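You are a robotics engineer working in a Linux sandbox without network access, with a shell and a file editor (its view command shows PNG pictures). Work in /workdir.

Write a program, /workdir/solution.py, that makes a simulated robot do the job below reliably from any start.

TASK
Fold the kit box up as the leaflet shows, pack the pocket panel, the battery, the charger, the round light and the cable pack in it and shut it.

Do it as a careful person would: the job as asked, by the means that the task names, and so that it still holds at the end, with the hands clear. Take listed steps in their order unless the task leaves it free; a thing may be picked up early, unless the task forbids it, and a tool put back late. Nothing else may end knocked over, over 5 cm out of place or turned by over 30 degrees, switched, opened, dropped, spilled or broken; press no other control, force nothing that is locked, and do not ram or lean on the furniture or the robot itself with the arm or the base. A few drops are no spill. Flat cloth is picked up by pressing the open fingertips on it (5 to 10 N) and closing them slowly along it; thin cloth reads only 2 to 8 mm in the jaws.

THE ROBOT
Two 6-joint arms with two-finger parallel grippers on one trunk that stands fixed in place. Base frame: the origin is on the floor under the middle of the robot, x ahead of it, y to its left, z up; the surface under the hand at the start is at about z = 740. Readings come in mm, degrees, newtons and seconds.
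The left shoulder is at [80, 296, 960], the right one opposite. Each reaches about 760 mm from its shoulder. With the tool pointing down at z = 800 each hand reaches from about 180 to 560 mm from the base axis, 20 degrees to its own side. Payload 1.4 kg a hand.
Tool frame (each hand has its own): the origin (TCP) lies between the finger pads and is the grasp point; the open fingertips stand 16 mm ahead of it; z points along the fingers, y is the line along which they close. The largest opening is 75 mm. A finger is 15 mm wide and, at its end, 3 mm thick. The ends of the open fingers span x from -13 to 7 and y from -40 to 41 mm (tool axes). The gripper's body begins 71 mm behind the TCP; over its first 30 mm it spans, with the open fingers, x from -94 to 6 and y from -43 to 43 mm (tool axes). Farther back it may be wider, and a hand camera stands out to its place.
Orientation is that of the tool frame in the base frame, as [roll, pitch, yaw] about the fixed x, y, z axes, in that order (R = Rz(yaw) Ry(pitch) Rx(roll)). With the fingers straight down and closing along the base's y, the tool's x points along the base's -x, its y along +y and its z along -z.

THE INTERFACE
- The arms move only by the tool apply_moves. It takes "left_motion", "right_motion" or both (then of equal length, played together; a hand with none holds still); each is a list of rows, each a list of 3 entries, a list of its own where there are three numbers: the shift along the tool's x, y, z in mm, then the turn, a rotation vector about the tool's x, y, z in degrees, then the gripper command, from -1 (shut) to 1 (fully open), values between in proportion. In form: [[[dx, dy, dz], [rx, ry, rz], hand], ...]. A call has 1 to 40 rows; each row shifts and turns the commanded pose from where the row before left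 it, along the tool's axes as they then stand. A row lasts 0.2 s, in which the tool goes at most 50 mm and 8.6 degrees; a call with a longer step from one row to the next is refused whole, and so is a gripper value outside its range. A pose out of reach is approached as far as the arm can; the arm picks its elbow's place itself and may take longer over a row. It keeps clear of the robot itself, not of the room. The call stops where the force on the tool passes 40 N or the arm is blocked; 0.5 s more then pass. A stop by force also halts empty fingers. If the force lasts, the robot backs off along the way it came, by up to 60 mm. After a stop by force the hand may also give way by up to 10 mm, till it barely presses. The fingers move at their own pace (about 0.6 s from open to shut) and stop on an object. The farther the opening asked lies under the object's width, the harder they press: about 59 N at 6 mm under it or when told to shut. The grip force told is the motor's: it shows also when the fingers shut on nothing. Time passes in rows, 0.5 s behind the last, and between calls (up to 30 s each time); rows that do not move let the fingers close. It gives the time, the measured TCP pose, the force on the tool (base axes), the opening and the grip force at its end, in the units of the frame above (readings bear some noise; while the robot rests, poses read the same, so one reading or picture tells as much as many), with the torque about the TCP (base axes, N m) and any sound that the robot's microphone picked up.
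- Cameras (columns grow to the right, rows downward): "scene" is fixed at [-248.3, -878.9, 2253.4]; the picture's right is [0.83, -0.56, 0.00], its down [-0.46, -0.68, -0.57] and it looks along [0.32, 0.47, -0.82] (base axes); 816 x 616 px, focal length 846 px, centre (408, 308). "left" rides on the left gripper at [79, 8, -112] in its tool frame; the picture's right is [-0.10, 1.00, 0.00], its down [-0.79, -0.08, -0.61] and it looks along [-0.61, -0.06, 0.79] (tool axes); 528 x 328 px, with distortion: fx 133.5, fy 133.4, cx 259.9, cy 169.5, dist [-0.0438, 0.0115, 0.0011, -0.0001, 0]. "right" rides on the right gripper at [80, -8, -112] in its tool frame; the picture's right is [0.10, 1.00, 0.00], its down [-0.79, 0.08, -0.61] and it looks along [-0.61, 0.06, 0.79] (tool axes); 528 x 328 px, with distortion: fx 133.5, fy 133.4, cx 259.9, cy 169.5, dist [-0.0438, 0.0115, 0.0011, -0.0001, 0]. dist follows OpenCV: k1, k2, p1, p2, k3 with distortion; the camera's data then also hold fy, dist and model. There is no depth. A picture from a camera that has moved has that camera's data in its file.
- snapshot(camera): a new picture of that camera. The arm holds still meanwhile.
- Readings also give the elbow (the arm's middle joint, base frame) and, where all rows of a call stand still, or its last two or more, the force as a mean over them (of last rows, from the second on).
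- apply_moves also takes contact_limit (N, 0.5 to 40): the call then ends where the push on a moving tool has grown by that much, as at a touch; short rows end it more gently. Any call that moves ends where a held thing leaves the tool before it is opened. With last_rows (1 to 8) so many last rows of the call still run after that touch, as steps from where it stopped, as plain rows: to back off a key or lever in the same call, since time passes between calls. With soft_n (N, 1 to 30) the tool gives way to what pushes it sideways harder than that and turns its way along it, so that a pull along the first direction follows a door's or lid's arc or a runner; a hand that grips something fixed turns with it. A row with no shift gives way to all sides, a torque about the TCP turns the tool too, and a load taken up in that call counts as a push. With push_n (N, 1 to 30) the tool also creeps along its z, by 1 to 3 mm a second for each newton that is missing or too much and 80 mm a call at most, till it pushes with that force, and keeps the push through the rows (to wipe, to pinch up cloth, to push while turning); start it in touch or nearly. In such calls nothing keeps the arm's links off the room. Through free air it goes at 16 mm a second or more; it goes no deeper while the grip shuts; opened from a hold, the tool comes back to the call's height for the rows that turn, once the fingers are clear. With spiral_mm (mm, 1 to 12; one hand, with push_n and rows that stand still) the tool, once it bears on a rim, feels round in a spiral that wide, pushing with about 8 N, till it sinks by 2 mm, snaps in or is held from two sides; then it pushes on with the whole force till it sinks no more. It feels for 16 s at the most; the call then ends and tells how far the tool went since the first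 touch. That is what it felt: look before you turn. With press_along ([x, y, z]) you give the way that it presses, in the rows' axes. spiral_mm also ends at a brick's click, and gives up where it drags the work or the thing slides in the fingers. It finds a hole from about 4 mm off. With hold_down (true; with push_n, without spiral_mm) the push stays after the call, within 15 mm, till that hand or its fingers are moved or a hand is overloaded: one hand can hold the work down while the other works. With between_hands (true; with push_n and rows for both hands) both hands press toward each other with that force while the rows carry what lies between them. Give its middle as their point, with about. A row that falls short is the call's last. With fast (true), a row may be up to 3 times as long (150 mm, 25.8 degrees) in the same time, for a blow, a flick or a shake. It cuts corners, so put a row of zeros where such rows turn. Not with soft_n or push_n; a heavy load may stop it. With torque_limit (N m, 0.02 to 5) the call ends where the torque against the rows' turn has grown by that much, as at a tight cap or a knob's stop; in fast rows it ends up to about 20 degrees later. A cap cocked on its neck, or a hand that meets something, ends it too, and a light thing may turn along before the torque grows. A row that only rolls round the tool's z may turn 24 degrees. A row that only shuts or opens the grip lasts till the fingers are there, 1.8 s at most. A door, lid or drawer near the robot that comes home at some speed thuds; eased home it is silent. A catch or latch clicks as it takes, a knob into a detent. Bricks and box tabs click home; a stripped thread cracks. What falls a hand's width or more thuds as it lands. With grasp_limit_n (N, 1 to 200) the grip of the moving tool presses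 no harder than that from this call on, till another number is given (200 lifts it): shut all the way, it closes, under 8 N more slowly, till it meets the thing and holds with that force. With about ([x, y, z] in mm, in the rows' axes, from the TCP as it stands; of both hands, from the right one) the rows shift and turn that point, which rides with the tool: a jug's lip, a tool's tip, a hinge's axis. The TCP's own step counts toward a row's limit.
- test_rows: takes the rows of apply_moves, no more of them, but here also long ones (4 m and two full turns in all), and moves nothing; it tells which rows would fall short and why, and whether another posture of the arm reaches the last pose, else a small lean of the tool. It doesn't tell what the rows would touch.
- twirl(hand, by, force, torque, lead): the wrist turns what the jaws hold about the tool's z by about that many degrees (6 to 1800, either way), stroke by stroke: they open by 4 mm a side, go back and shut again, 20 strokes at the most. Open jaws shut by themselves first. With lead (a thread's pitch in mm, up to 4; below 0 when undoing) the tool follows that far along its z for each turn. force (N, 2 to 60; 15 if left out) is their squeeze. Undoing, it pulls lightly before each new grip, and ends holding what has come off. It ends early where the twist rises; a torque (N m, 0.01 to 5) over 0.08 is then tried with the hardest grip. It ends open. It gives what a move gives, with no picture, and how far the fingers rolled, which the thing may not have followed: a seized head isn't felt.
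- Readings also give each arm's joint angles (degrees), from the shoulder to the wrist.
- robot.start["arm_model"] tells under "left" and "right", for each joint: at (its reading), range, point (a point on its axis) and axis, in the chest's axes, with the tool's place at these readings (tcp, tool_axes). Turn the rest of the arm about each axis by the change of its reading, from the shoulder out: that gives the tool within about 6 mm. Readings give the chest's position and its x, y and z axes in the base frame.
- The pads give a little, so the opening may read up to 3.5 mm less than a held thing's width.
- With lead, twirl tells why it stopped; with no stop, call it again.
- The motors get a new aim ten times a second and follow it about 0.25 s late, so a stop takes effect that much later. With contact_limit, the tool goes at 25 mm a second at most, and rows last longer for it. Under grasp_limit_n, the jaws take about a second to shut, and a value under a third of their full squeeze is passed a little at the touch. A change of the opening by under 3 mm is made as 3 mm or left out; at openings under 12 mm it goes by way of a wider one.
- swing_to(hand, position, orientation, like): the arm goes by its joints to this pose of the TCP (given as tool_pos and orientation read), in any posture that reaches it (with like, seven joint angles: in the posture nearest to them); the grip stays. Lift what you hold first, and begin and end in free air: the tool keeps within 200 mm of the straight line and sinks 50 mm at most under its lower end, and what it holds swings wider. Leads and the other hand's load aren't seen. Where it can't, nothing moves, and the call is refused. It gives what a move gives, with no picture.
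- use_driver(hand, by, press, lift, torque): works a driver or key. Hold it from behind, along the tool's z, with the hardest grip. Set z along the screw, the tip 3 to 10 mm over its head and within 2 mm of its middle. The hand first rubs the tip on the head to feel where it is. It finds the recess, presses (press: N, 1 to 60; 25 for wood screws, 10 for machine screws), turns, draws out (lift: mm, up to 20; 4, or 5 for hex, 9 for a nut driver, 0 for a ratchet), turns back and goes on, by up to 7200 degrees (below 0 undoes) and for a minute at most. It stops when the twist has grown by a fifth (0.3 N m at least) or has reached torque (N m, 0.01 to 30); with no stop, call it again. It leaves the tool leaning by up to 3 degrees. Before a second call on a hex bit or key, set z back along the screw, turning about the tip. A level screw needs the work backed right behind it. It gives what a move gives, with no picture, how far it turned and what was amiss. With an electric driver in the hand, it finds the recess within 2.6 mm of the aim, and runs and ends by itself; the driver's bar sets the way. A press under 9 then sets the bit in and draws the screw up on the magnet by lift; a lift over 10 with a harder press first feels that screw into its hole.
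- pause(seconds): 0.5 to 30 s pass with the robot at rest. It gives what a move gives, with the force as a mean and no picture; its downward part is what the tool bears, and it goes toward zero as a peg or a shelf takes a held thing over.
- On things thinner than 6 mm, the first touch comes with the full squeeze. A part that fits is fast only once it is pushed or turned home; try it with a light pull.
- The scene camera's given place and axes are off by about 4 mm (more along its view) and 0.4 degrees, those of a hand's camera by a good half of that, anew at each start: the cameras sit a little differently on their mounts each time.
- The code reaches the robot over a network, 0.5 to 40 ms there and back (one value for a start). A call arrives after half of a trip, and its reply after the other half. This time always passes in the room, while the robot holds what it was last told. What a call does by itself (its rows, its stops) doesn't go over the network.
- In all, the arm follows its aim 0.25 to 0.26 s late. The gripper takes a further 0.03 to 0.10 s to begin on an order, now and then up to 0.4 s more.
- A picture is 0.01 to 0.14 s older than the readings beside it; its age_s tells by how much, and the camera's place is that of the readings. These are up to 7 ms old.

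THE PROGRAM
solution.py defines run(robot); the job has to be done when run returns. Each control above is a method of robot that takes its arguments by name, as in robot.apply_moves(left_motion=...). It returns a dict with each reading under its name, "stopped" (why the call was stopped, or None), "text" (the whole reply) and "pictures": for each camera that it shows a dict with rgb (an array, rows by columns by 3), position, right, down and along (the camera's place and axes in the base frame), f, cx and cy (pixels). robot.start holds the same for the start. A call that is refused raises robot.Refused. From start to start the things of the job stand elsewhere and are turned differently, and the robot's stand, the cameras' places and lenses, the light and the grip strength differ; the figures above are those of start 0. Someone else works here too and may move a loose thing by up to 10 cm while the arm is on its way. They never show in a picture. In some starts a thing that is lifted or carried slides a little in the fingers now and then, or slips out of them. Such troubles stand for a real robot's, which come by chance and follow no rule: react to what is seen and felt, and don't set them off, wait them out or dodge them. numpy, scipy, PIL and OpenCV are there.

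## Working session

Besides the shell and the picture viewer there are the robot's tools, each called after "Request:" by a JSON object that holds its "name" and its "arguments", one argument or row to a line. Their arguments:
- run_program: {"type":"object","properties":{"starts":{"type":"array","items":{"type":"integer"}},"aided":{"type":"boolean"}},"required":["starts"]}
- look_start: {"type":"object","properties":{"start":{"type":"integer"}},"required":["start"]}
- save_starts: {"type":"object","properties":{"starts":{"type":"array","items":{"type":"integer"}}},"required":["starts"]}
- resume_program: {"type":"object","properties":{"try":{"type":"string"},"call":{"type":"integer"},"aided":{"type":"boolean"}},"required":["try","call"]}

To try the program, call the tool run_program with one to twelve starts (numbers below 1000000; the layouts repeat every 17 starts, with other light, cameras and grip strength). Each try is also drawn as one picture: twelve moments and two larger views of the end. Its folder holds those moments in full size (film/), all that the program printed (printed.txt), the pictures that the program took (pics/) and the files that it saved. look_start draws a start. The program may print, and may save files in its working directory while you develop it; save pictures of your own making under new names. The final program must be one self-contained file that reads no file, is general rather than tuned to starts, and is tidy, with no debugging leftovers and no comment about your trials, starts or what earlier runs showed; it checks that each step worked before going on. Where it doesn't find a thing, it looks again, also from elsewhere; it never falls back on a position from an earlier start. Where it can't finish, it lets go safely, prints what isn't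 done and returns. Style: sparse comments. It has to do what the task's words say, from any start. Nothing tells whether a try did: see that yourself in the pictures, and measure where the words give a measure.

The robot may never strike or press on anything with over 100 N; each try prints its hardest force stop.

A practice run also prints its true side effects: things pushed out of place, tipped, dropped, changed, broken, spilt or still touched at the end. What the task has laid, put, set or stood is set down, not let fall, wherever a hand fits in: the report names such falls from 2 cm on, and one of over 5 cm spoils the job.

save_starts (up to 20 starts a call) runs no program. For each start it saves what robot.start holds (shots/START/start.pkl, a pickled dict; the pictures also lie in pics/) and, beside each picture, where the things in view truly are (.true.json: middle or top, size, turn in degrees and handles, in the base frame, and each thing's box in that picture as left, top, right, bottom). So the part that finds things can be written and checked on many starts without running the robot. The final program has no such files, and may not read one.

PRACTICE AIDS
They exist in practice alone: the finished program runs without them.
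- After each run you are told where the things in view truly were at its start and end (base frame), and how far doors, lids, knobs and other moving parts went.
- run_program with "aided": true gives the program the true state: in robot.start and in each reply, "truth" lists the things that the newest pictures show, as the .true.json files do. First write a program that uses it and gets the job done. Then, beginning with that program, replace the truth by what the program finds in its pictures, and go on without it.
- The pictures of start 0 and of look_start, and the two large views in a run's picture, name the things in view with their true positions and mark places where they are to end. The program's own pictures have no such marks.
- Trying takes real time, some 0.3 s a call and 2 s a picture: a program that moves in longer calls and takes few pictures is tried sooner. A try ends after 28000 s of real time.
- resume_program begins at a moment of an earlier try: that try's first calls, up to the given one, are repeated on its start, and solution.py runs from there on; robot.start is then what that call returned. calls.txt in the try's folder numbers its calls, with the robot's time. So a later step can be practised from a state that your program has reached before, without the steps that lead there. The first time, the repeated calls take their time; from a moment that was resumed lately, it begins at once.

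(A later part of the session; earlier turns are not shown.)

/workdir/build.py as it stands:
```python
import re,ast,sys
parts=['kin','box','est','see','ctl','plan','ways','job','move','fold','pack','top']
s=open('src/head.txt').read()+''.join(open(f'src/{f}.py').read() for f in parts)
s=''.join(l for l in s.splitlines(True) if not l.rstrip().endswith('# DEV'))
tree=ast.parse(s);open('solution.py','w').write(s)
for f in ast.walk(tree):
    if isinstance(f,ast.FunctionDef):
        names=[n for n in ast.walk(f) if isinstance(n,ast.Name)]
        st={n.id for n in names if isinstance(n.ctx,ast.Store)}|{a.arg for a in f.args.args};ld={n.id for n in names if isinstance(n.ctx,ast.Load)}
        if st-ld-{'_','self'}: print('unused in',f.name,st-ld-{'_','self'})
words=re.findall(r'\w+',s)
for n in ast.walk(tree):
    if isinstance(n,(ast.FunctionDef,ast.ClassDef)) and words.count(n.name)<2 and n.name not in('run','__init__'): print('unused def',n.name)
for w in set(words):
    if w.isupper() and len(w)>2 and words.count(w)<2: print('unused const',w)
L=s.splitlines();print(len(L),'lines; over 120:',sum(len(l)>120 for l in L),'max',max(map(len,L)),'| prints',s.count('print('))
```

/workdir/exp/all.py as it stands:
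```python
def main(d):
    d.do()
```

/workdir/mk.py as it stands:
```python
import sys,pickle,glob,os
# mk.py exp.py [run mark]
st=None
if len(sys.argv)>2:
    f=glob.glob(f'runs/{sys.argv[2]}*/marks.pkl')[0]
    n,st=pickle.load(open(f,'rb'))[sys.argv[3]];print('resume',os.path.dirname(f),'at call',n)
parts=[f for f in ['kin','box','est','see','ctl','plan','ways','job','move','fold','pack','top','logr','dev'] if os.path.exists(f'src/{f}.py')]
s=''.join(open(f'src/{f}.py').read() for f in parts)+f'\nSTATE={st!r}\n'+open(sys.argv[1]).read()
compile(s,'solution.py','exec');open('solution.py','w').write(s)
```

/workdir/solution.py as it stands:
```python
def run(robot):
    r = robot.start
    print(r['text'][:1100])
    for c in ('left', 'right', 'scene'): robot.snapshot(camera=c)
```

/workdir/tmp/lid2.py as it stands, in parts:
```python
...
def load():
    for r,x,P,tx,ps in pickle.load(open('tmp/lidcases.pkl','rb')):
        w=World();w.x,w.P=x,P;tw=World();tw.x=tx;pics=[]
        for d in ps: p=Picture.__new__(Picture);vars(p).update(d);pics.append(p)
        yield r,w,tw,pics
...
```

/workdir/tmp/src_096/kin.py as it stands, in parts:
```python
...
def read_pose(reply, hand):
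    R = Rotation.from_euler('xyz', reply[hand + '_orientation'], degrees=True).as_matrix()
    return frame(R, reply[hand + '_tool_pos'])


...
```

Request:
{"name": "resume_program", "arguments": {
  "try": "096_start211",
  "call": 256
}}

```text
start 211: the program ran to its end; ended at 779 s after 3 calls; force stops 0; side effects: none; picture: runs/101_start211/film.png
truly, at the start (base frame, mm): kit box middle [473.0, 50.0, 741.0], turned 179.0 degrees; pocket panel middle [641.0, -398.0, 748.0], turned 122.0 degrees; kit box inside top [473.0, 48.0, 743.0], turned 179.0 degrees; battery middle [412.0, -359.0, 749.0], turned -60.0 degrees; charger middle [467.0, 505.0, 749.0], turned 126.0 degrees; round light middle [622.0, 303.0, 749.0], turned -10.0 degrees; cable pack middle [352.0, 330.0, 749.0], turned -107.0 degrees; kit box right back ear middle [343.0, -65.0, 741.0], turned to 0.0 degrees (shut 90.0, open 0.0); kit box right lid wing middle [350.0, -182.0, 741.0], turned to 0.0 degrees (shut 90.0, open 0.0); kit box right front ear middle [348.0, 170.0, 741.0], turned to -0.0 degrees (shut 90.0, open 0.0); kit box back wall middle [471.0, -68.0, 741.0], turned to -0.0 degrees (shut 90.0, open 0.0); kit box right side middle [345.0, 53.0, 741.0], turned to 0.0 degrees (shut 90.0, open 0.0); kit box lid middle [468.0, -181.0, 741.0], turned to 0.0 degrees (shut 90.0, open 0.0); kit box wall top middle [477.0, 198.0, 741.0], turned to -0.0 degrees (shut 90.0, open 0.0); kit box inner wall middle [477.0, 227.0, 741.0], turned to -0.0 degrees (shut 90.0, open 0.0); kit box front wall middle [476.0, 168.0, 741.0], turned to -0.0 degrees (shut 90.0, open 0.0)
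truly, at the end (base frame, mm): kit box middle [380.0, 12.0, 741.0], turned -172.0 degrees; pocket panel middle [539.0, -338.0, 748.0], turned 130.0 degrees; kit box inside top [381.0, 10.0, 743.0], turned -172.0 degrees; battery middle [412.0, -359.0, 749.0], turned -60.0 degrees; charger middle [467.0, 505.0, 749.0], turned 126.0 degrees; round light middle [622.0, 303.0, 749.0], turned -10.0 degrees; cable pack middle [352.0, 330.0, 749.0], turned -107.0 degrees; kit box left lid wing middle [503.0, -161.0, 847.0], turned to 92.4 degrees (shut 90.0, open 0.0); kit box lid flap middle [418.0, -243.0, 907.0], turned to 67.0 degrees (shut 90.0, open 0.0); kit box lid middle [410.0, -186.0, 829.0], turned to 6.3 degrees (shut 90.0, open 0.0); kit box right lid wing middle [313.0, -189.0, 847.0], turned to 91.8 degrees (shut 90.0, open 0.0); kit box back wall middle [397.0, -100.0, 757.0], turned to 35.1 degrees (shut 90.0, open 0.0); kit box left back ear middle [465.0, -62.0, 769.0], turned to 94.7 degrees (shut 90.0, open 0.0); kit box right back ear middle [321.0, -84.0, 768.0], turned to 94.5 degrees (shut 90.0, open 0.0); kit box wall top middle [367.0, 99.0, 795.0], turned to 85.2 degrees (shut 90.0, open 0.0); kit box front wall middle [367.0, 103.0, 768.0], turned to 89.5 degrees (shut 90.0, open 0.0)
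truly, parts that move: kit box right back ear turns from 90 (shut) to 0 (open) degrees: 0 at the start, -28.7 to 159.3 on the way, 94.5 at the end; kit box right lid wing turns from 90 (shut) to 0 (open) degrees: 0 at the start, 0 to 154.7 on the way, 91.8 at the end; kit box right front ear turns from 90 (shut) to 0 (open) degrees: -0 at the start, -28.7 to 149.7 on the way, 89.6 at the end; kit box back wall turns from 90 (shut) to 0 (open) degrees: -0 at the start, -0.6 to 39.5 on the way, 35.1 at the end; kit box right side turns from 90 (shut) to 0 (open) degrees: 0 at the start, 0 to 147.2 on the way, 89.7 at the end; kit box lid turns from 90 (shut) to 0 (open) degrees: 0 at the start, -0.2 to 19.5 on the way, 6.3 at the end; kit box wall top turns from 90 (shut) to 0 (open) degrees: -0 at the start, -0.3 to 98 on the way, 85.2 at the end; kit box inner wall turns from 90 (shut) to 0 (open) degrees: -0 at the start, -0 to 109.8 on the way, 94 at the end
clock: 778.7
left_tool_pos: [307.0, 413.6, 951.6]
left_orientation: [-179.8, 0.0, -155.0]
left_ft_force: [-0.5, 0.1, -0.4]
left_torque: [0.02, 0.02, 0.03]
left_grip_width: 0.0
left_finger_force: 38.3
left_joint angles: [-24.9, 9.9, 0.0, 100.3, 69.8, 89.8, 0.1]
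left_elbow: [119.0, 327.0, 1219.9]
right_tool_pos: [536.9, -338.6, 796.3]
right_orientation: [179.8, 13.2, -145.8]
right_ft_force: [0.9, 0.8, 0.1]
right_torque: [0.03, 0.01, -0.02]
right_grip_width: 0.0
right_finger_force: 27.4
right_joint angles: [-4.3, 52.7, 0.0, 69.3, 47.8, 81.6, -37.8]
right_elbow: [289.2, -317.0, 1120.0]
right joints allow a turn about the tool's z of: [160.0, -80.0]
chest position: [-0.2, -0.1, 959.9]
chest axes: [[1.0, 0.0, 0.0], [0.0, 1.0, 0.0], [0.0, 0.0, 1.0]]
stopped in row 10 (right hand): the held thing left the tool; the commanded pose is now the measured one
```

```bash
cd /workdir && cat > tmp/hf.py <<'E'
exec(open('tmp/lib.py').read())
rows=[]
for f in sorted(glob.glob('runs/*/log.pkl')):
    run=f.split('/')[1]
    if int(run[:3]) not in (79,84,97,102,103): continue
    log=pickle.load(open(f,'rb'))
    for i,(n,k,r) in enumerate(log):
        if n!='apply_moves': continue
        for h in HANDS:
            F=np.array(r[h+'_ft_force'])
            if np.linalg.norm(F)>20 and r[h+'_grip_width']<1:
                T=read_pose(r,h);rows.append((np.linalg.norm(F),np.degrees(np.arccos(-T[2,2])),run,i,h,F,T[:3,2]))
a=np.array([r[:2] for r in rows])
for lo,hi in ((0,8),(8,22),(22,38),(38,60)):
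    m=(a[:,1]>=lo)&(a[:,1]<hi)
    if m.any(): print(lo,hi,m.sum(),np.percentile(a[m,0],[10,50,90,99,100]))
for r in sorted(rows,key=lambda r:-r[0])[:8]: print(round(r[0]),round(r[1]),*r[2:])
E
python3 tmp/hf.py
```

```text
8 22 587 [23.2 25.3 27.4 30.  30.8]
22 38 344 [23.2 25.  26.9 29.2 32.6]
38 60 1 [25.2 25.2 25.2 25.2 25.2]
33 27 079_start124 38 right [-10.3  -2.6  30.8] [-0.   0.5 -0.9]
31 15 097_start221 30 left [-9.8  5.5 28.7] [ 0.1 -0.2 -1. ]
31 15 097_start221 26 left [-7.5  3.  29.6] [ 0.1 -0.2 -1. ]
30 14 097_start221 167 left [ 1.1  9.4 28.9] [ 0.1 -0.2 -1. ]
30 17 097_start221 189 left [-0.2  1.2 30.2] [-0.  -0.3 -1. ]
30 15 097_start221 33 left [-5.1  4.1 29.5] [ 0.1 -0.2 -1. ]
30 15 097_start221 169 left [ 0.9 11.2 28. ] [ 0.1 -0.2 -1. ]
30 17 097_start221 188 left [ 0.   0.8 30. ] [-0.  -0.3 -1. ]
```

```bash
cd /workdir && python3 build.py && cp solution.py tmp/solution_102.py && rm -rf tmp/src_102 && cp -r src tmp/src_102 && python3 mk.py exp/all.py && df -h /workdir | tail -1
```

```text
unused in up {'angle'}
unused const BORDER_CONSTANT
unused const MORPH_CLOSE
unused const INTER_LINEAR
2160 lines; over 120: 0 max 120 | prints 3
/dev/vda        252G  5.9G   76G   8% /
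```

Request:
{"name": "run_program", "arguments": {
  "starts": [217,218,219,220,224,225,226,227,244,238],
  "aided": true
}}

```text
start 217: the program ran to its end; ended at 801 s after 332 calls; force stops 0; side effects: none; picture: runs/102_start217/film.png
truly, at the start (base frame, mm): kit box middle [500.0, 67.0, 741.0], turned 172.0 degrees; pocket panel middle [602.0, -424.0, 748.0], turned 95.0 degrees; kit box inside top [500.0, 65.0, 743.0], turned 172.0 degrees; battery middle [470.0, -425.0, 749.0], turned -147.0 degrees; charger middle [350.0, 321.0, 749.0], turned -130.0 degrees; round light middle [443.0, 339.0, 749.0], turned 95.0 degrees; cable pack middle [547.0, 396.0, 749.0], turned -67.0 degrees; kit box right front ear middle [390.0, 201.0, 741.0], turned to -0.0 degrees (shut 90.0, open 0.0); kit box right side middle [373.0, 85.0, 741.0], turned to 0.0 degrees (shut 90.0, open 0.0); kit box inner wall middle [525.0, 242.0, 741.0], turned to -0.0 degrees (shut 90.0, open 0.0); kit box lid flap middle [453.0, -270.0, 741.0], turned to 0.0 degrees (shut 90.0, open 0.0); kit box wall top middle [521.0, 213.0, 741.0], turned to -0.0 degrees (shut 90.0, open 0.0); kit box front wall middle [517.0, 184.0, 741.0], turned to -0.0 degrees (shut 90.0, open 0.0); kit box right back ear middle [357.0, -32.0, 741.0], turned to 0.0 degrees (shut 90.0, open 0.0); kit box right lid wing middle [351.0, -149.0, 741.0], turned to 0.0 degrees (shut 90.0, open 0.0); kit box lid middle [468.0, -162.0, 741.0], turned to 0.0 degrees (shut 90.0, open 0.0)
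truly, at the end (base frame, mm): kit box middle [361.0, 32.0, 741.0], turned -163.0 degrees; kit box inside top [362.0, 31.0, 743.0], turned -163.0 degrees; kit box wall top middle [336.0, 117.0, 795.0], turned to 88.3 degrees (shut 90.0, open 0.0); kit box front wall middle [335.0, 120.0, 768.0], turned to 89.5 degrees (shut 90.0, open 0.0); kit box inner wall middle [337.0, 114.0, 769.0], turned to 90.9 degrees (shut 90.0, open 0.0); kit box lid flap middle [339.0, 109.0, 773.0], turned to 87.6 degrees (shut 90.0, open 0.0); kit box right back ear middle [317.0, -73.0, 768.0], turned to 89.5 degrees (shut 90.0, open 0.0); kit box back wall middle [388.0, -56.0, 768.0], turned to 87.6 degrees (shut 90.0, open 0.0); kit box lid middle [364.0, 26.0, 795.0], turned to 92.1 degrees (shut 90.0, open 0.0); kit box left side middle [459.0, 61.0, 768.0], turned to 89.2 degrees (shut 90.0, open 0.0)
truly, parts that move: kit box right front ear turns from 90 (shut) to 0 (open) degrees: -0 at the start, -25 to 149.5 on the way, 89.6 at the end; kit box right side turns from 90 (shut) to 0 (open) degrees: 0 at the start, 0 to 145.3 on the way, 89.7 at the end; kit box inner wall turns from 90 (shut) to 0 (open) degrees: -0 at the start, -0 to 109.5 on the way, 90.9 at the end; kit box lid flap turns from 90 (shut) to 0 (open) degrees: 0 at the start, -17.9 to 115.1 on the way, 87.6 at the end; kit box wall top turns from 90 (shut) to 0 (open) degrees: -0 at the start, -0.2 to 97.9 on the way, 88.3 at the end; kit box front wall turns from 90 (shut) to 0 (open) degrees: -0 at the start, -1 to 90.5 on the way, 89.5 at the end; kit box right back ear turns from 90 (shut) to 0 (open) degrees: 0 at the start, -24.9 to 159.7 on the way, 89.5 at the end; kit box right lid wing turns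 from 90 (shut) to 0 (open) degrees: 0 at the start, 0 to 155.9 on the way, 92.5 at the end

start 218: the program ran to its end; ended at 850 s after 353 calls; force stops 0; side effects: none; picture: runs/102_start218/film.png
truly, at the start (base frame, mm): kit box middle [443.0, 36.0, 741.0], turned 146.0 degrees; pocket panel middle [530.0, -412.0, 748.0], turned 94.0 degrees; kit box inside top [442.0, 34.0, 743.0], turned 146.0 degrees; battery middle [319.0, -409.0, 749.0], turned -70.0 degrees; charger middle [325.0, 328.0, 749.0], turned -120.0 degrees; round light middle [556.0, 411.0, 749.0], turned -175.0 degrees; cable pack middle [603.0, 285.0, 749.0], turned 142.0 degrees; kit box right front ear middle [404.0, 205.0, 741.0], turned to -0.0 degrees (shut 90.0, open 0.0); kit box right side middle [337.0, 108.0, 741.0], turned to 0.0 degrees (shut 90.0, open 0.0); kit box lid middle [312.0, -155.0, 741.0], turned to 0.0 degrees (shut 90.0, open 0.0); kit box back wall middle [376.0, -62.0, 741.0], turned to -0.0 degrees (shut 90.0, open 0.0); kit box right lid wing middle [213.0, -91.0, 741.0], turned to 0.0 degrees (shut 90.0, open 0.0); kit box front wall middle [510.0, 133.0, 741.0], turned to -0.0 degrees (shut 90.0, open 0.0); kit box lid flap middle [251.0, -244.0, 741.0], turned to 0.0 degrees (shut 90.0, open 0.0); kit box wall top middle [527.0, 158.0, 741.0], turned to -0.0 degrees (shut 90.0, open 0.0); kit box right back ear middle [271.0, 11.0, 741.0], turned to 0.0 degrees (shut 90.0, open 0.0)
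truly, at the end (base frame, mm): kit box middle [349.0, 79.0, 741.0], turned -164.0 degrees; kit box inside top [350.0, 77.0, 743.0], turned -164.0 degrees; kit box wall top middle [325.0, 164.0, 795.0], turned to 88.8 degrees (shut 90.0, open 0.0); kit box front wall middle [325.0, 167.0, 768.0], turned to 89.5 degrees (shut 90.0, open 0.0); kit box inner wall middle [327.0, 160.0, 769.0], turned to 90.4 degrees (shut 90.0, open 0.0); kit box lid flap middle [328.0, 156.0, 770.0], turned to 86.7 degrees (shut 90.0, open 0.0); kit box lid middle [351.0, 72.0, 793.0], turned to 93.1 degrees (shut 90.0, open 0.0); kit box left side middle [447.0, 106.0, 768.0], turned to 89.4 degrees (shut 90.0, open 0.0); kit box right lid wing middle [258.0, 49.0, 773.0], turned to 92.0 degrees (shut 90.0, open 0.0); kit box right side middle [252.0, 51.0, 768.0], turned to 89.7 degrees (shut 90.0, open 0.0); kit box right back ear middle [304.0, -26.0, 768.0], turned to 89.5 degrees (shut 90.0, open 0.0); kit box back wall middle [374.0, -11.0, 768.0], turned to 87.7 degrees (shut 90.0, open 0.0)
truly, parts that move: kit box right front ear turns from 90 (shut) to 0 (open) degrees: -0 at the start, -25.9 to 149.6 on the way, 89.6 at the end; kit box right side turns from 90 (shut) to 0 (open) degrees: 0 at the start, 0 to 145.6 on the way, 89.7 at the end; kit box lid turns from 90 (shut) to 0 (open) degrees: 0 at the start, -0.2 to 93.1 on the way, 93.1 at the end; kit box back wall turns from 90 (shut) to 0 (open) degrees: -0 at the start, -0.8 to 90.6 on the way, 87.7 at the end; kit box right lid wing turns from 90 (shut) to 0 (open) degrees: 0 at the start, 0 to 155.7 on the way, 92 at the end; kit box front wall turns from 90 (shut) to 0 (open) degrees: -0 at the start, -0 to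 90.5 on the way, 89.5 at the end; kit box lid flap turns from 90 (shut) to 0 (open) degrees: 0 at the start, -13 to 115.1 on the way, 86.7 at the end; kit box wall top turns from 90 (shut) to 0 (open) degrees: -0 at the start, -0 to 97.9 on the way, 88.8 at the end

start 219: the program ran to its end; ended at 885 s after 336 calls; force stops 0; side effects: none; picture: runs/102_start219/film.png
truly, at the start (base frame, mm): kit box middle [354.0, 116.0, 741.0], turned -160.0 degrees; pocket panel middle [488.0, -418.0, 748.0], turned -6.0 degrees; kit box inside top [354.0, 114.0, 743.0], turned -160.0 degrees; battery middle [263.0, -311.0, 749.0], turned -91.0 degrees; charger middle [535.0, 372.0, 749.0], turned 143.0 degrees; round light middle [242.0, 524.0, 749.0], turned -114.0 degrees; cable pack middle [245.0, 368.0, 749.0], turned -149.0 degrees; kit box inner wall middle [293.0, 283.0, 741.0], turned to -0.0 degrees (shut 90.0, open 0.0); kit box wall top middle [303.0, 255.0, 741.0], turned to -0.0 degrees (shut 90.0, open 0.0); kit box front wall middle [313.0, 227.0, 741.0], turned to -0.0 degrees (shut 90.0, open 0.0); kit box right back ear middle [274.0, -38.0, 741.0], turned to 0.0 degrees (shut 90.0, open 0.0); kit box left front ear middle [434.0, 270.0, 741.0], turned to -0.0 degrees (shut 90.0, open 0.0); kit box right lid wing middle [324.0, -145.0, 741.0], turned to 0.0 degrees (shut 90.0, open 0.0); kit box right side middle [233.0, 72.0, 741.0], turned to 0.0 degrees (shut 90.0, open 0.0); kit box right front ear middle [193.0, 183.0, 741.0], turned to -0.0 degrees (shut 90.0, open 0.0); kit box back wall middle [394.0, 5.0, 741.0], turned to -0.0 degrees (shut 90.0, open 0.0)
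truly, at the end (base frame, mm): kit box inside top [378.0, 69.0, 743.0], turned -164.0 degrees; kit box wall top middle [352.0, 156.0, 795.0], turned to 81.4 degrees (shut 90.0, open 0.0); kit box front wall middle [352.0, 159.0, 768.0], turned to 89.5 degrees (shut 90.0, open 0.0); kit box inner wall middle [354.0, 152.0, 769.0], turned to 97.7 degrees (shut 90.0, open 0.0); kit box lid flap middle [355.0, 148.0, 771.0], turned to 86.9 degrees (shut 90.0, open 0.0); kit box lid middle [380.0, 64.0, 794.0], turned to 92.9 degrees (shut 90.0, open 0.0); kit box left side middle [475.0, 99.0, 768.0], turned to 89.7 degrees (shut 90.0, open 0.0); kit box right lid wing middle [286.0, 40.0, 773.0], turned to 91.8 degrees (shut 90.0, open 0.0); kit box right side middle [280.0, 42.0, 768.0], turned to 89.4 degrees (shut 90.0, open 0.0); kit box right back ear middle [333.0, -35.0, 768.0], turned to 89.7 degrees (shut 90.0, open 0.0); kit box back wall middle [404.0, -18.0, 768.0], turned to 87.7 degrees (shut 90.0, open 0.0)
truly, parts that move: kit box inner wall turns from 90 (shut) to 0 (open) degrees: -0 at the start, -0 to 109.2 on the way, 97.7 at the end; kit box wall top turns from 90 (shut) to 0 (open) degrees: -0 at the start, -0 to 97.7 on the way, 81.4 at the end; kit box front wall turns from 90 (shut) to 0 (open) degrees: -0 at the start, -0 to 90.7 on the way, 89.5 at the end; kit box right back ear turns from 90 (shut) to 0 (open) degrees: 0 at the start, -25.9 to 159.6 on the way, 89.7 at the end; kit box left front ear turns from 90 (shut) to 0 (open) degrees: -0 at the start, -30.2 to 149.3 on the way, 89.6 at the end; kit box right lid wing turns from 90 (shut) to 0 (open) degrees: 0 at the start, 0 to 156.4 on the way, 91.8 at the end; kit box right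 side turns from 90 (shut) to 0 (open) degrees: 0 at the start, 0 to 145.7 on the way, 89.4 at the end; kit box right front ear turns from 90 (shut) to 0 (open) degrees: -0 at the start, -26 to 149.7 on the way, 89.6 at the end

start 220: the program ran to its end; ended at 987 s after 386 calls; force stops 1, the hardest at 40 N; side effects: none; picture: runs/102_start220/film.png
truly, at the start (base frame, mm): kit box middle [407.0, -53.0, 741.0], turned -178.0 degrees; pocket panel middle [635.0, -478.0, 748.0], turned 166.0 degrees; kit box inside top [407.0, -55.0, 743.0], turned -178.0 degrees; battery middle [439.0, -460.0, 749.0], turned 153.0 degrees; charger middle [588.0, 388.0, 749.0], turned 43.0 degrees; round light middle [572.0, 290.0, 749.0], turned -117.0 degrees; cable pack middle [468.0, 235.0, 749.0], turned 63.0 degrees; kit box lid flap middle [417.0, -393.0, 741.0], turned to 0.0 degrees (shut 90.0, open 0.0); kit box right lid wing middle [297.0, -292.0, 741.0], turned to 0.0 degrees (shut 90.0, open 0.0); kit box lid middle [414.0, -285.0, 741.0], turned to 0.0 degrees (shut 90.0, open 0.0); kit box left lid wing middle [532.0, -284.0, 741.0], turned to 0.0 degrees (shut 90.0, open 0.0); kit box right back ear middle [283.0, -175.0, 741.0], turned to 0.0 degrees (shut 90.0, open 0.0); kit box back wall middle [411.0, -172.0, 741.0], turned to -0.0 degrees (shut 90.0, open 0.0); kit box inner wall middle [402.0, 124.0, 741.0], turned to -0.0 degrees (shut 90.0, open 0.0)
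truly, at the end (base frame, mm): kit box inside top [397.0, 9.0, 743.0], turned -173.0 degrees; kit box wall top middle [386.0, 98.0, 795.0], turned to 81.2 degrees (shut 90.0, open 0.0); kit box right back ear middle [336.0, -86.0, 768.0], turned to 89.5 degrees (shut 90.0, open 0.0); kit box front wall middle [385.0, 101.0, 768.0], turned to 89.5 degrees (shut 90.0, open 0.0); kit box inner wall middle [386.0, 94.0, 769.0], turned to 98.0 degrees (shut 90.0, open 0.0); kit box lid flap middle [387.0, 90.0, 771.0], turned to 86.9 degrees (shut 90.0, open 0.0); kit box back wall middle [408.0, -82.0, 768.0], turned to 87.7 degrees (shut 90.0, open 0.0); kit box right lid wing middle [300.0, -6.0, 773.0], turned to 88.0 degrees (shut 90.0, open 0.0); kit box right side middle [296.0, -2.0, 768.0], turned to 89.5 degrees (shut 90.0, open 0.0)
truly, parts that move: kit box lid flap turns from 90 (shut) to 0 (open) degrees: 0 at the start, -18.9 to 112.3 on the way, 86.9 at the end; kit box right lid wing turns from 90 (shut) to 0 (open) degrees: 0 at the start, 0 to 155.9 on the way, 88 at the end; kit box lid turns from 90 (shut) to 0 (open) degrees: 0 at the start, -0.2 to 92.9 on the way, 92.9 at the end; kit box left lid wing turns from 90 (shut) to 0 (open) degrees: 0 at the start, 0 to 156 on the way, 92.6 at the end; kit box right back ear turns from 90 (shut) to 0 (open) degrees: 0 at the start, -28.2 to 159.6 on the way, 89.5 at the end; kit box back wall turns from 90 (shut) to 0 (open) degrees: -0 at the start, -0.6 to 90.6 on the way, 87.7 at the end; kit box inner wall turns from 90 (shut) to 0 (open) degrees: -0 at the start, -0 to 109.9 on the way, 98 at the end; kit box right front ear turns from 90 (shut) to 0 (open) degrees: -0 at the start, -12.5 to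 149.2 on the way, 89.6 at the end

start 224: the program ran to its end; ended at 1058 s after 408 calls; force stops 0; side effects: none; picture: runs/102_start224/film.png
truly, at the start (base frame, mm): kit box middle [418.0, 99.0, 741.0], turned 176.0 degrees; pocket panel middle [614.0, -240.0, 748.0], turned 37.0 degrees; kit box inside top [418.0, 97.0, 743.0], turned 176.0 degrees; battery middle [360.0, -354.0, 749.0], turned -117.0 degrees; charger middle [642.0, 182.0, 749.0], turned -112.0 degrees; round light middle [500.0, 467.0, 749.0], turned 55.0 degrees; cable pack middle [312.0, 369.0, 749.0], turned -174.0 degrees; kit box right front ear middle [298.0, 225.0, 741.0], turned to -0.0 degrees (shut 90.0, open 0.0); kit box wall top middle [428.0, 247.0, 741.0], turned to -0.0 degrees (shut 90.0, open 0.0); kit box inner wall middle [430.0, 276.0, 741.0], turned to -0.0 degrees (shut 90.0, open 0.0); kit box front wall middle [426.0, 217.0, 741.0], turned to -0.0 degrees (shut 90.0, open 0.0); kit box right side middle [290.0, 107.0, 741.0], turned to 0.0 degrees (shut 90.0, open 0.0); kit box left front ear middle [554.0, 207.0, 741.0], turned to -0.0 degrees (shut 90.0, open 0.0); kit box lid flap middle [395.0, -240.0, 741.0], turned to 0.0 degrees (shut 90.0, open 0.0); kit box left side middle [546.0, 90.0, 741.0], turned to 0.0 degrees (shut 90.0, open 0.0); kit box right back ear middle [282.0, -10.0, 741.0], turned to 0.0 degrees (shut 90.0, open 0.0)
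truly, at the end (base frame, mm): kit box middle [381.0, -28.0, 741.0], turned -173.0 degrees; kit box inside top [382.0, -30.0, 743.0], turned -173.0 degrees; kit box right back ear middle [320.0, -124.0, 768.0], turned to 89.5 degrees (shut 90.0, open 0.0); kit box back wall middle [392.0, -120.0, 768.0], turned to 87.6 degrees (shut 90.0, open 0.0); kit box wall top middle [371.0, 60.0, 795.0], turned to 86.0 degrees (shut 90.0, open 0.0); kit box front wall middle [370.0, 63.0, 768.0], turned to 89.5 degrees (shut 90.0, open 0.0); kit box inner wall middle [371.0, 56.0, 769.0], turned to 93.2 degrees (shut 90.0, open 0.0); kit box lid flap middle [372.0, 52.0, 772.0], turned to 87.2 degrees (shut 90.0, open 0.0); kit box right lid wing middle [286.0, -43.0, 773.0], turned to 92.0 degrees (shut 90.0, open 0.0); kit box right side middle [280.0, -40.0, 768.0], turned to 89.7 degrees (shut 90.0, open 0.0); kit box lid middle [382.0, -35.0, 794.0], turned to 92.6 degrees (shut 90.0, open 0.0)
truly, parts that move: kit box right front ear turns from 90 (shut) to 0 (open) degrees: -0 at the start, -26.7 to 149.5 on the way, 89.6 at the end; kit box wall top turns from 90 (shut) to 0 (open) degrees: -0 at the start, -0 to 97.9 on the way, 86 at the end; kit box inner wall turns from 90 (shut) to 0 (open) degrees: -0 at the start, -0 to 109.2 on the way, 93.2 at the end; kit box front wall turns from 90 (shut) to 0 (open) degrees: -0 at the start, -0 to 90.6 on the way, 89.5 at the end; kit box right side turns from 90 (shut) to 0 (open) degrees: 0 at the start, 0 to 145.8 on the way, 89.7 at the end; kit box left front ear turns from 90 (shut) to 0 (open) degrees: -0 at the start, -30.5 to 149.8 on the way, 89.6 at the end; kit box lid flap turns from 90 (shut) to 0 (open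) degrees: 0 at the start, -16.6 to 115.1 on the way, 87.2 at the end; kit box left side turns from 90 (shut) to 0 (open) degrees: 0 at the start, 0 to 147.4 on the way, 89 at the end

start 225: the program ran to its end; ended at 1064 s after 404 calls; force stops 0; side effects: none; picture: runs/102_start225/film.png
truly, at the start (base frame, mm): kit box middle [428.0, -20.0, 741.0], turned -172.0 degrees; pocket panel middle [430.0, -478.0, 748.0], turned -140.0 degrees; kit box inside top [428.0, -22.0, 743.0], turned -172.0 degrees; battery middle [280.0, -438.0, 749.0], turned -90.0 degrees; charger middle [295.0, 359.0, 749.0], turned -55.0 degrees; round light middle [485.0, 368.0, 749.0], turned 6.0 degrees; cable pack middle [512.0, 265.0, 749.0], turned 176.0 degrees; kit box right front ear middle [284.0, 77.0, 741.0], turned to -0.0 degrees (shut 90.0, open 0.0); kit box front wall middle [410.0, 97.0, 741.0], turned to -0.0 degrees (shut 90.0, open 0.0); kit box wall top middle [406.0, 127.0, 741.0], turned to -0.0 degrees (shut 90.0, open 0.0); kit box inner wall middle [402.0, 156.0, 741.0], turned to -0.0 degrees (shut 90.0, open 0.0); kit box right side middle [301.0, -39.0, 741.0], turned to 0.0 degrees (shut 90.0, open 0.0); kit box lid flap middle [478.0, -356.0, 741.0], turned to 0.0 degrees (shut 90.0, open 0.0); kit box left front ear middle [537.0, 115.0, 741.0], turned to -0.0 degrees (shut 90.0, open 0.0); kit box right lid wing middle [346.0, -269.0, 741.0], turned to 0.0 degrees (shut 90.0, open 0.0); kit box right back ear middle [318.0, -155.0, 741.0], turned to 0.0 degrees (shut 90.0, open 0.0)
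truly, at the end (base frame, mm): kit box middle [374.0, 14.0, 741.0], turned -172.0 degrees; kit box inside top [374.0, 12.0, 743.0], turned -172.0 degrees; kit box wall top middle [361.0, 101.0, 795.0], turned to 85.1 degrees (shut 90.0, open 0.0); kit box front wall middle [361.0, 104.0, 768.0], turned to 89.5 degrees (shut 90.0, open 0.0); kit box inner wall middle [362.0, 97.0, 769.0], turned to 94.1 degrees (shut 90.0, open 0.0); kit box lid flap middle [362.0, 93.0, 773.0], turned to 87.5 degrees (shut 90.0, open 0.0); kit box right back ear middle [316.0, -84.0, 768.0], turned to 89.5 degrees (shut 90.0, open 0.0); kit box back wall middle [388.0, -78.0, 768.0], turned to 87.6 degrees (shut 90.0, open 0.0); kit box lid middle [375.0, 7.0, 795.0], turned to 92.2 degrees (shut 90.0, open 0.0)
truly, parts that move: kit box right front ear turns from 90 (shut) to 0 (open) degrees: -0 at the start, -28.1 to 149.5 on the way, 89.6 at the end; kit box front wall turns from 90 (shut) to 0 (open) degrees: -0 at the start, -6 to 90.5 on the way, 89.5 at the end; kit box wall top turns from 90 (shut) to 0 (open) degrees: -0 at the start, -0 to 98 on the way, 85.1 at the end; kit box inner wall turns from 90 (shut) to 0 (open) degrees: -0 at the start, -0 to 109.6 on the way, 94.1 at the end; kit box right side turns from 90 (shut) to 0 (open) degrees: 0 at the start, 0 to 147 on the way, 89.8 at the end; kit box lid flap turns from 90 (shut) to 0 (open) degrees: 0 at the start, -16.9 to 114.8 on the way, 87.5 at the end; kit box left front ear turns from 90 (shut) to 0 (open) degrees: -0 at the start, -31.8 to 149.6 on the way, 89.6 at the end; kit box right lid wing turns from 90 (shut) to 0 (open) degrees: 0 at the start, 0 to 155.3 on the way, 91.9 at the end

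start 226: the program ran to its end; ended at 1158 s after 397 calls; force stops 0; side effects: none; picture: runs/102_start226/film.png
truly, at the start (base frame, mm): kit box middle [312.0, -6.0, 741.0], turned -177.0 degrees; pocket panel middle [521.0, -407.0, 748.0], turned -94.0 degrees; kit box inside top [312.0, -8.0, 743.0], turned -177.0 degrees; battery middle [523.0, -518.0, 749.0], turned -165.0 degrees; charger middle [212.0, 313.0, 749.0], turned -4.0 degrees; round light middle [395.0, 323.0, 749.0], turned -27.0 degrees; cable pack middle [289.0, 366.0, 749.0], turned -3.0 degrees; kit box wall top middle [305.0, 142.0, 741.0], turned to -0.0 degrees (shut 90.0, open 0.0); kit box inner wall middle [303.0, 171.0, 741.0], turned to -0.0 degrees (shut 90.0, open 0.0); kit box front wall middle [306.0, 112.0, 741.0], turned to -0.0 degrees (shut 90.0, open 0.0); kit box back wall middle [318.0, -124.0, 741.0], turned to -0.0 degrees (shut 90.0, open 0.0); kit box right front ear middle [178.0, 105.0, 741.0], turned to -0.0 degrees (shut 90.0, open 0.0); kit box left front ear middle [434.0, 117.0, 741.0], turned to -0.0 degrees (shut 90.0, open 0.0); kit box lid middle [323.0, -237.0, 741.0], turned to 0.0 degrees (shut 90.0, open 0.0); kit box right back ear middle [190.0, -130.0, 741.0], turned to 0.0 degrees (shut 90.0, open 0.0); kit box right lid wing middle [206.0, -246.0, 741.0], turned to 0.0 degrees (shut 90.0, open 0.0)
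truly, at the end (base frame, mm): kit box middle [345.0, 69.0, 741.0], turned 179.0 degrees; pocket panel middle [521.0, -407.0, 748.0], turned -94.0 degrees; kit box inside top [345.0, 68.0, 743.0], turned 179.0 degrees; battery middle [523.0, -518.0, 749.0], turned -165.0 degrees; charger middle [212.0, 313.0, 749.0], turned -4.0 degrees; round light middle [395.0, 323.0, 749.0], turned -27.0 degrees; cable pack middle [289.0, 366.0, 749.0], turned -3.0 degrees; kit box inner wall middle [346.0, 208.0, 787.0], turned to 59.4 degrees (shut 90.0, open 0.0); kit box right front ear middle [271.0, 161.0, 771.0], turned to 84.7 degrees (shut 90.0, open 0.0); kit box wall top middle [346.0, 214.0, 760.0], turned to 31.1 degrees (shut 90.0, open 0.0); kit box front wall middle [346.0, 186.0, 749.0], turned to 17.4 degrees (shut 90.0, open 0.0); kit box lid middle [342.0, -162.0, 742.0], turned to -0.2 degrees (shut 90.0, open 0.0); kit box left front ear middle [424.0, 168.0, 772.0], turned to 67.8 degrees (shut 90.0, open 0.0); kit box right lid wing middle [224.0, -164.0, 742.0], turned to 0.0 degrees (shut 90.0, open 0.0); kit box lid flap middle [340.0, -271.0, 742.0], turned to 0.0 degrees (shut 90.0, open 0.0); kit box right side middle [240.0, 70.0, 768.0], turned to 84.5 degrees (shut 90.0, open 0.0)
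truly, parts that move: kit box wall top turns from 90 (shut) to 0 (open) degrees: -0 at the start, -0 to 66.9 on the way, 31.1 at the end; kit box inner wall turns from 90 (shut) to 0 (open) degrees: -0 at the start, -0 to 115 on the way, 59.4 at the end; kit box front wall turns from 90 (shut) to 0 (open) degrees: -0 at the start, -5.2 to 90.9 on the way, 17.4 at the end; kit box back wall turns from 90 (shut) to 0 (open) degrees: -0 at the start, -1 to 1.2 on the way, 0.1 at the end; kit box right front ear turns from 90 (shut) to 0 (open) degrees: -0 at the start, -29 to 149.5 on the way, 84.7 at the end; kit box left front ear turns from 90 (shut) to 0 (open) degrees: -0 at the start, -23 to 149.5 on the way, 67.8 at the end; kit box lid turns from 90 (shut) to 0 (open) degrees: 0 at the start, -0.3 to 0.8 on the way, -0.2 at the end; kit box right back ear turns from 90 (shut) to 0 (open) degrees: 0 at the start, -28.9 to 159.3 on the way, 94.1 at the end

start 227: the program ran to its end; ended at 875 s after 340 calls; force stops 0; side effects: none; picture: runs/102_start227/film.png
truly, at the start (base frame, mm): kit box middle [327.0, -120.0, 741.0], turned -2.0 degrees; pocket panel middle [537.0, -484.0, 748.0], turned -35.0 degrees; kit box inside top [327.0, -119.0, 743.0], turned -2.0 degrees; battery middle [361.0, -492.0, 749.0], turned -75.0 degrees; charger middle [435.0, 366.0, 749.0], turned 145.0 degrees; round light middle [265.0, 299.0, 749.0], turned -45.0 degrees; cable pack middle [332.0, 369.0, 749.0], turned -83.0 degrees; kit box front wall middle [324.0, -238.0, 741.0], turned to -0.0 degrees (shut 90.0, open 0.0); kit box left side middle [199.0, -117.0, 741.0], turned to 0.0 degrees (shut 90.0, open 0.0); kit box left lid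 wing middle [216.0, 118.0, 741.0], turned to 0.0 degrees (shut 90.0, open 0.0); kit box wall top middle [323.0, -268.0, 741.0], turned to -0.0 degrees (shut 90.0, open 0.0); kit box lid middle [333.0, 111.0, 741.0], turned to 0.0 degrees (shut 90.0, open 0.0); kit box left front ear middle [196.0, -234.0, 741.0], turned to -0.0 degrees (shut 90.0, open 0.0); kit box left back ear middle [202.0, 1.0, 741.0], turned to 0.0 degrees (shut 90.0, open 0.0); kit box back wall middle [330.0, -2.0, 741.0], turned to -0.0 degrees (shut 90.0, open 0.0); kit box inner wall middle [322.0, -298.0, 741.0], turned to -0.0 degrees (shut 90.0, open 0.0)
truly, at the end (base frame, mm): kit box inside top [354.0, -29.0, 743.0], turned -16.0 degrees; kit box wall top middle [330.0, -116.0, 795.0], turned to 89.5 degrees (shut 90.0, open 0.0); kit box front wall middle [329.0, -119.0, 768.0], turned to 89.5 degrees (shut 90.0, open 0.0); kit box lid flap middle [332.0, -108.0, 771.0], turned to 86.9 degrees (shut 90.0, open 0.0); kit box left back ear middle [307.0, 74.0, 768.0], turned to 89.5 degrees (shut 90.0, open 0.0); kit box back wall middle [378.0, 59.0, 768.0], turned to 87.7 degrees (shut 90.0, open 0.0); kit box lid middle [355.0, -24.0, 794.0], turned to 92.9 degrees (shut 90.0, open 0.0); kit box right side middle [452.0, -58.0, 768.0], turned to 89.4 degrees (shut 90.0, open 0.0)
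truly, parts that move: kit box front wall turns from 90 (shut) to 0 (open) degrees: -0 at the start, -0 to 90.6 on the way, 89.5 at the end; kit box left side turns from 90 (shut) to 0 (open) degrees: 0 at the start, 0 to 146.8 on the way, 89.7 at the end; kit box left lid wing turns from 90 (shut) to 0 (open) degrees: 0 at the start, 0 to 156 on the way, 92.3 at the end; kit box wall top turns from 90 (shut) to 0 (open) degrees: -0 at the start, -0 to 98.1 on the way, 89.5 at the end; kit box lid turns from 90 (shut) to 0 (open) degrees: 0 at the start, -0.1 to 92.9 on the way, 92.9 at the end; kit box left front ear turns from 90 (shut) to 0 (open) degrees: -0 at the start, -27.9 to 149.8 on the way, 89.6 at the end; kit box left back ear turns from 90 (shut) to 0 (open) degrees: 0 at the start, -12.8 to 158.7 on the way, 89.5 at the end; kit box back wall turns from 90 (shut) to 0 (open) degrees: -0 at the start, -1.8 to 90.6 on the way, 87.7 at the end

start 244: the program ran to its end; ended at 895 s after 335 calls; force stops 0; side effects: none; picture: runs/102_start244/film.png
truly, at the start (base frame, mm): kit box middle [327.0, -120.0, 741.0], turned -2.0 degrees; pocket panel middle [537.0, -484.0, 748.0], turned -35.0 degrees; kit box inside top [327.0, -119.0, 743.0], turned -2.0 degrees; battery middle [361.0, -492.0, 749.0], turned -75.0 degrees; charger middle [435.0, 366.0, 749.0], turned 145.0 degrees; round light middle [265.0, 299.0, 749.0], turned -45.0 degrees; cable pack middle [332.0, 369.0, 749.0], turned -83.0 degrees; kit box front wall middle [324.0, -238.0, 741.0], turned to -0.0 degrees (shut 90.0, open 0.0); kit box left side middle [199.0, -117.0, 741.0], turned to 0.0 degrees (shut 90.0, open 0.0); kit box wall top middle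 [323.0, -268.0, 741.0], turned to -0.0 degrees (shut 90.0, open 0.0); kit box left front ear middle [196.0, -234.0, 741.0], turned to -0.0 degrees (shut 90.0, open 0.0); kit box inner wall middle [322.0, -298.0, 741.0], turned to -0.0 degrees (shut 90.0, open 0.0); kit box back wall middle [330.0, -2.0, 741.0], turned to -0.0 degrees (shut 90.0, open 0.0); kit box right side middle [455.0, -124.0, 741.0], turned to 0.0 degrees (shut 90.0, open 0.0); kit box right front ear middle [452.0, -241.0, 741.0], turned to -0.0 degrees (shut 90.0, open 0.0); kit box left back ear middle [202.0, 1.0, 741.0], turned to 0.0 degrees (shut 90.0, open 0.0)
truly, at the end (base frame, mm): kit box inside top [369.0, -10.0, 743.0], turned 0.0 degrees; kit box wall top middle [370.0, -100.0, 795.0], turned to 89.0 degrees (shut 90.0, open 0.0); kit box front wall middle [370.0, -104.0, 768.0], turned to 89.5 degrees (shut 90.0, open 0.0); kit box inner wall middle [370.0, -96.0, 769.0], turned to 90.2 degrees (shut 90.0, open 0.0); kit box lid flap middle [370.0, -92.0, 770.0], turned to 86.6 degrees (shut 90.0, open 0.0); kit box left back ear middle [297.0, 76.0, 768.0], turned to 89.5 degrees (shut 90.0, open 0.0); kit box back wall middle [369.0, 81.0, 768.0], turned to 87.7 degrees (shut 90.0, open 0.0); kit box lid middle [369.0, -5.0, 793.0], turned to 93.1 degrees (shut 90.0, open 0.0); kit box left side middle [268.0, -12.0, 768.0], turned to 90.0 degrees (shut 90.0, open 0.0); kit box left lid wing middle [273.0, -8.0, 772.0], turned to 91.8 degrees (shut 90.0, open 0.0)
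truly, parts that move: kit box front wall turns from 90 (shut) to 0 (open) degrees: -0 at the start, -0 to 90.5 on the way, 89.5 at the end; kit box left side turns from 90 (shut) to 0 (open) degrees: 0 at the start, 0 to 147.7 on the way, 90 at the end; kit box wall top turns from 90 (shut) to 0 (open) degrees: -0 at the start, -0 to 98.1 on the way, 89 at the end; kit box left front ear turns from 90 (shut) to 0 (open) degrees: -0 at the start, -31.4 to 149.1 on the way, 89.6 at the end; kit box inner wall turns from 90 (shut) to 0 (open) degrees: -0 at the start, -0 to 110.5 on the way, 90.2 at the end; kit box back wall turns from 90 (shut) to 0 (open) degrees: -0 at the start, -1.3 to 90.6 on the way, 87.7 at the end; kit box right side turns from 90 (shut) to 0 (open) degrees: 0 at the start, 0 to 149.7 on the way, 89.4 at the end; kit box right front ear turns from 90 (shut) to 0 (open) degrees: -0 at the start, -40.1 to 149.8 on the way, 89.6 at the end

start 238: the program ran to its end; ended at 845 s after 340 calls; force stops 1, the hardest at 40 N; side effects: none; picture: runs/102_start238/film.png
truly, at the start (base frame, mm): kit box middle [368.0, 102.0, 741.0], turned 153.0 degrees; pocket panel middle [482.0, -249.0, 748.0], turned -173.0 degrees; kit box inside top [367.0, 101.0, 743.0], turned 153.0 degrees; battery middle [308.0, -423.0, 749.0], turned 58.0 degrees; charger middle [416.0, 481.0, 749.0], turned -90.0 degrees; round light middle [271.0, 492.0, 749.0], turned -163.0 degrees; cable pack middle [471.0, 375.0, 749.0], turned 19.0 degrees; kit box right front ear middle [308.0, 265.0, 741.0], turned to -0.0 degrees (shut 90.0, open 0.0); kit box right side middle [254.0, 161.0, 741.0], turned to 0.0 degrees (shut 90.0, open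 0.0); kit box front wall middle [422.0, 207.0, 741.0], turned to -0.0 degrees (shut 90.0, open 0.0); kit box wall top middle [436.0, 234.0, 741.0], turned to -0.0 degrees (shut 90.0, open 0.0); kit box inner wall middle [450.0, 260.0, 741.0], turned to -0.0 degrees (shut 90.0, open 0.0); kit box right back ear middle [200.0, 56.0, 741.0], turned to 0.0 degrees (shut 90.0, open 0.0); kit box left lid wing middle [365.0, -161.0, 741.0], turned to 0.0 degrees (shut 90.0, open 0.0); kit box left front ear middle [536.0, 148.0, 741.0], turned to -0.0 degrees (shut 90.0, open 0.0); kit box lid flap middle [212.0, -200.0, 741.0], turned to 0.0 degrees (shut 90.0, open 0.0)
truly, at the end (base frame, mm): kit box inside top [347.0, 84.0, 743.0], turned -158.0 degrees; kit box wall top middle [314.0, 168.0, 795.0], turned to 86.6 degrees (shut 90.0, open 0.0); kit box front wall middle [313.0, 171.0, 768.0], turned to 89.5 degrees (shut 90.0, open 0.0); kit box inner wall middle [315.0, 164.0, 769.0], turned to 92.6 degrees (shut 90.0, open 0.0); kit box lid flap middle [317.0, 160.0, 769.0], turned to 86.3 degrees (shut 90.0, open 0.0); kit box left side middle [441.0, 123.0, 768.0], turned to 89.5 degrees (shut 90.0, open 0.0); kit box lid middle [349.0, 79.0, 793.0], turned to 93.5 degrees (shut 90.0, open 0.0); kit box right lid wing middle [259.0, 46.0, 772.0], turned to 91.3 degrees (shut 90.0, open 0.0); kit box right side middle [252.0, 48.0, 768.0], turned to 89.6 degrees (shut 90.0, open 0.0); kit box right back ear middle [312.0, -23.0, 768.0], turned to 89.5 degrees (shut 90.0, open 0.0)
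truly, parts that move: kit box right front ear turns from 90 (shut) to 0 (open) degrees: -0 at the start, -39.8 to 149.5 on the way, 89.6 at the end; kit box right side turns from 90 (shut) to 0 (open) degrees: 0 at the start, 0 to 149.7 on the way, 89.6 at the end; kit box front wall turns from 90 (shut) to 0 (open) degrees: -0 at the start, -0.2 to 90.5 on the way, 89.5 at the end; kit box wall top turns from 90 (shut) to 0 (open) degrees: -0 at the start, -0.3 to 98.1 on the way, 86.6 at the end; kit box inner wall turns from 90 (shut) to 0 (open) degrees: -0 at the start, -0 to 109.8 on the way, 92.6 at the end; kit box right back ear turns from 90 (shut) to 0 (open) degrees: 0 at the start, -18.9 to 159.6 on the way, 89.5 at the end; kit box left lid wing turns from 90 (shut) to 0 (open) degrees: 0 at the start, 0 to 156.3 on the way, 91.8 at the end; kit box left front ear turns from 90 (shut) to 0 (open) degrees: -0 at the start, -12.8 to 149.5 on the way, 89.6 at the end
```

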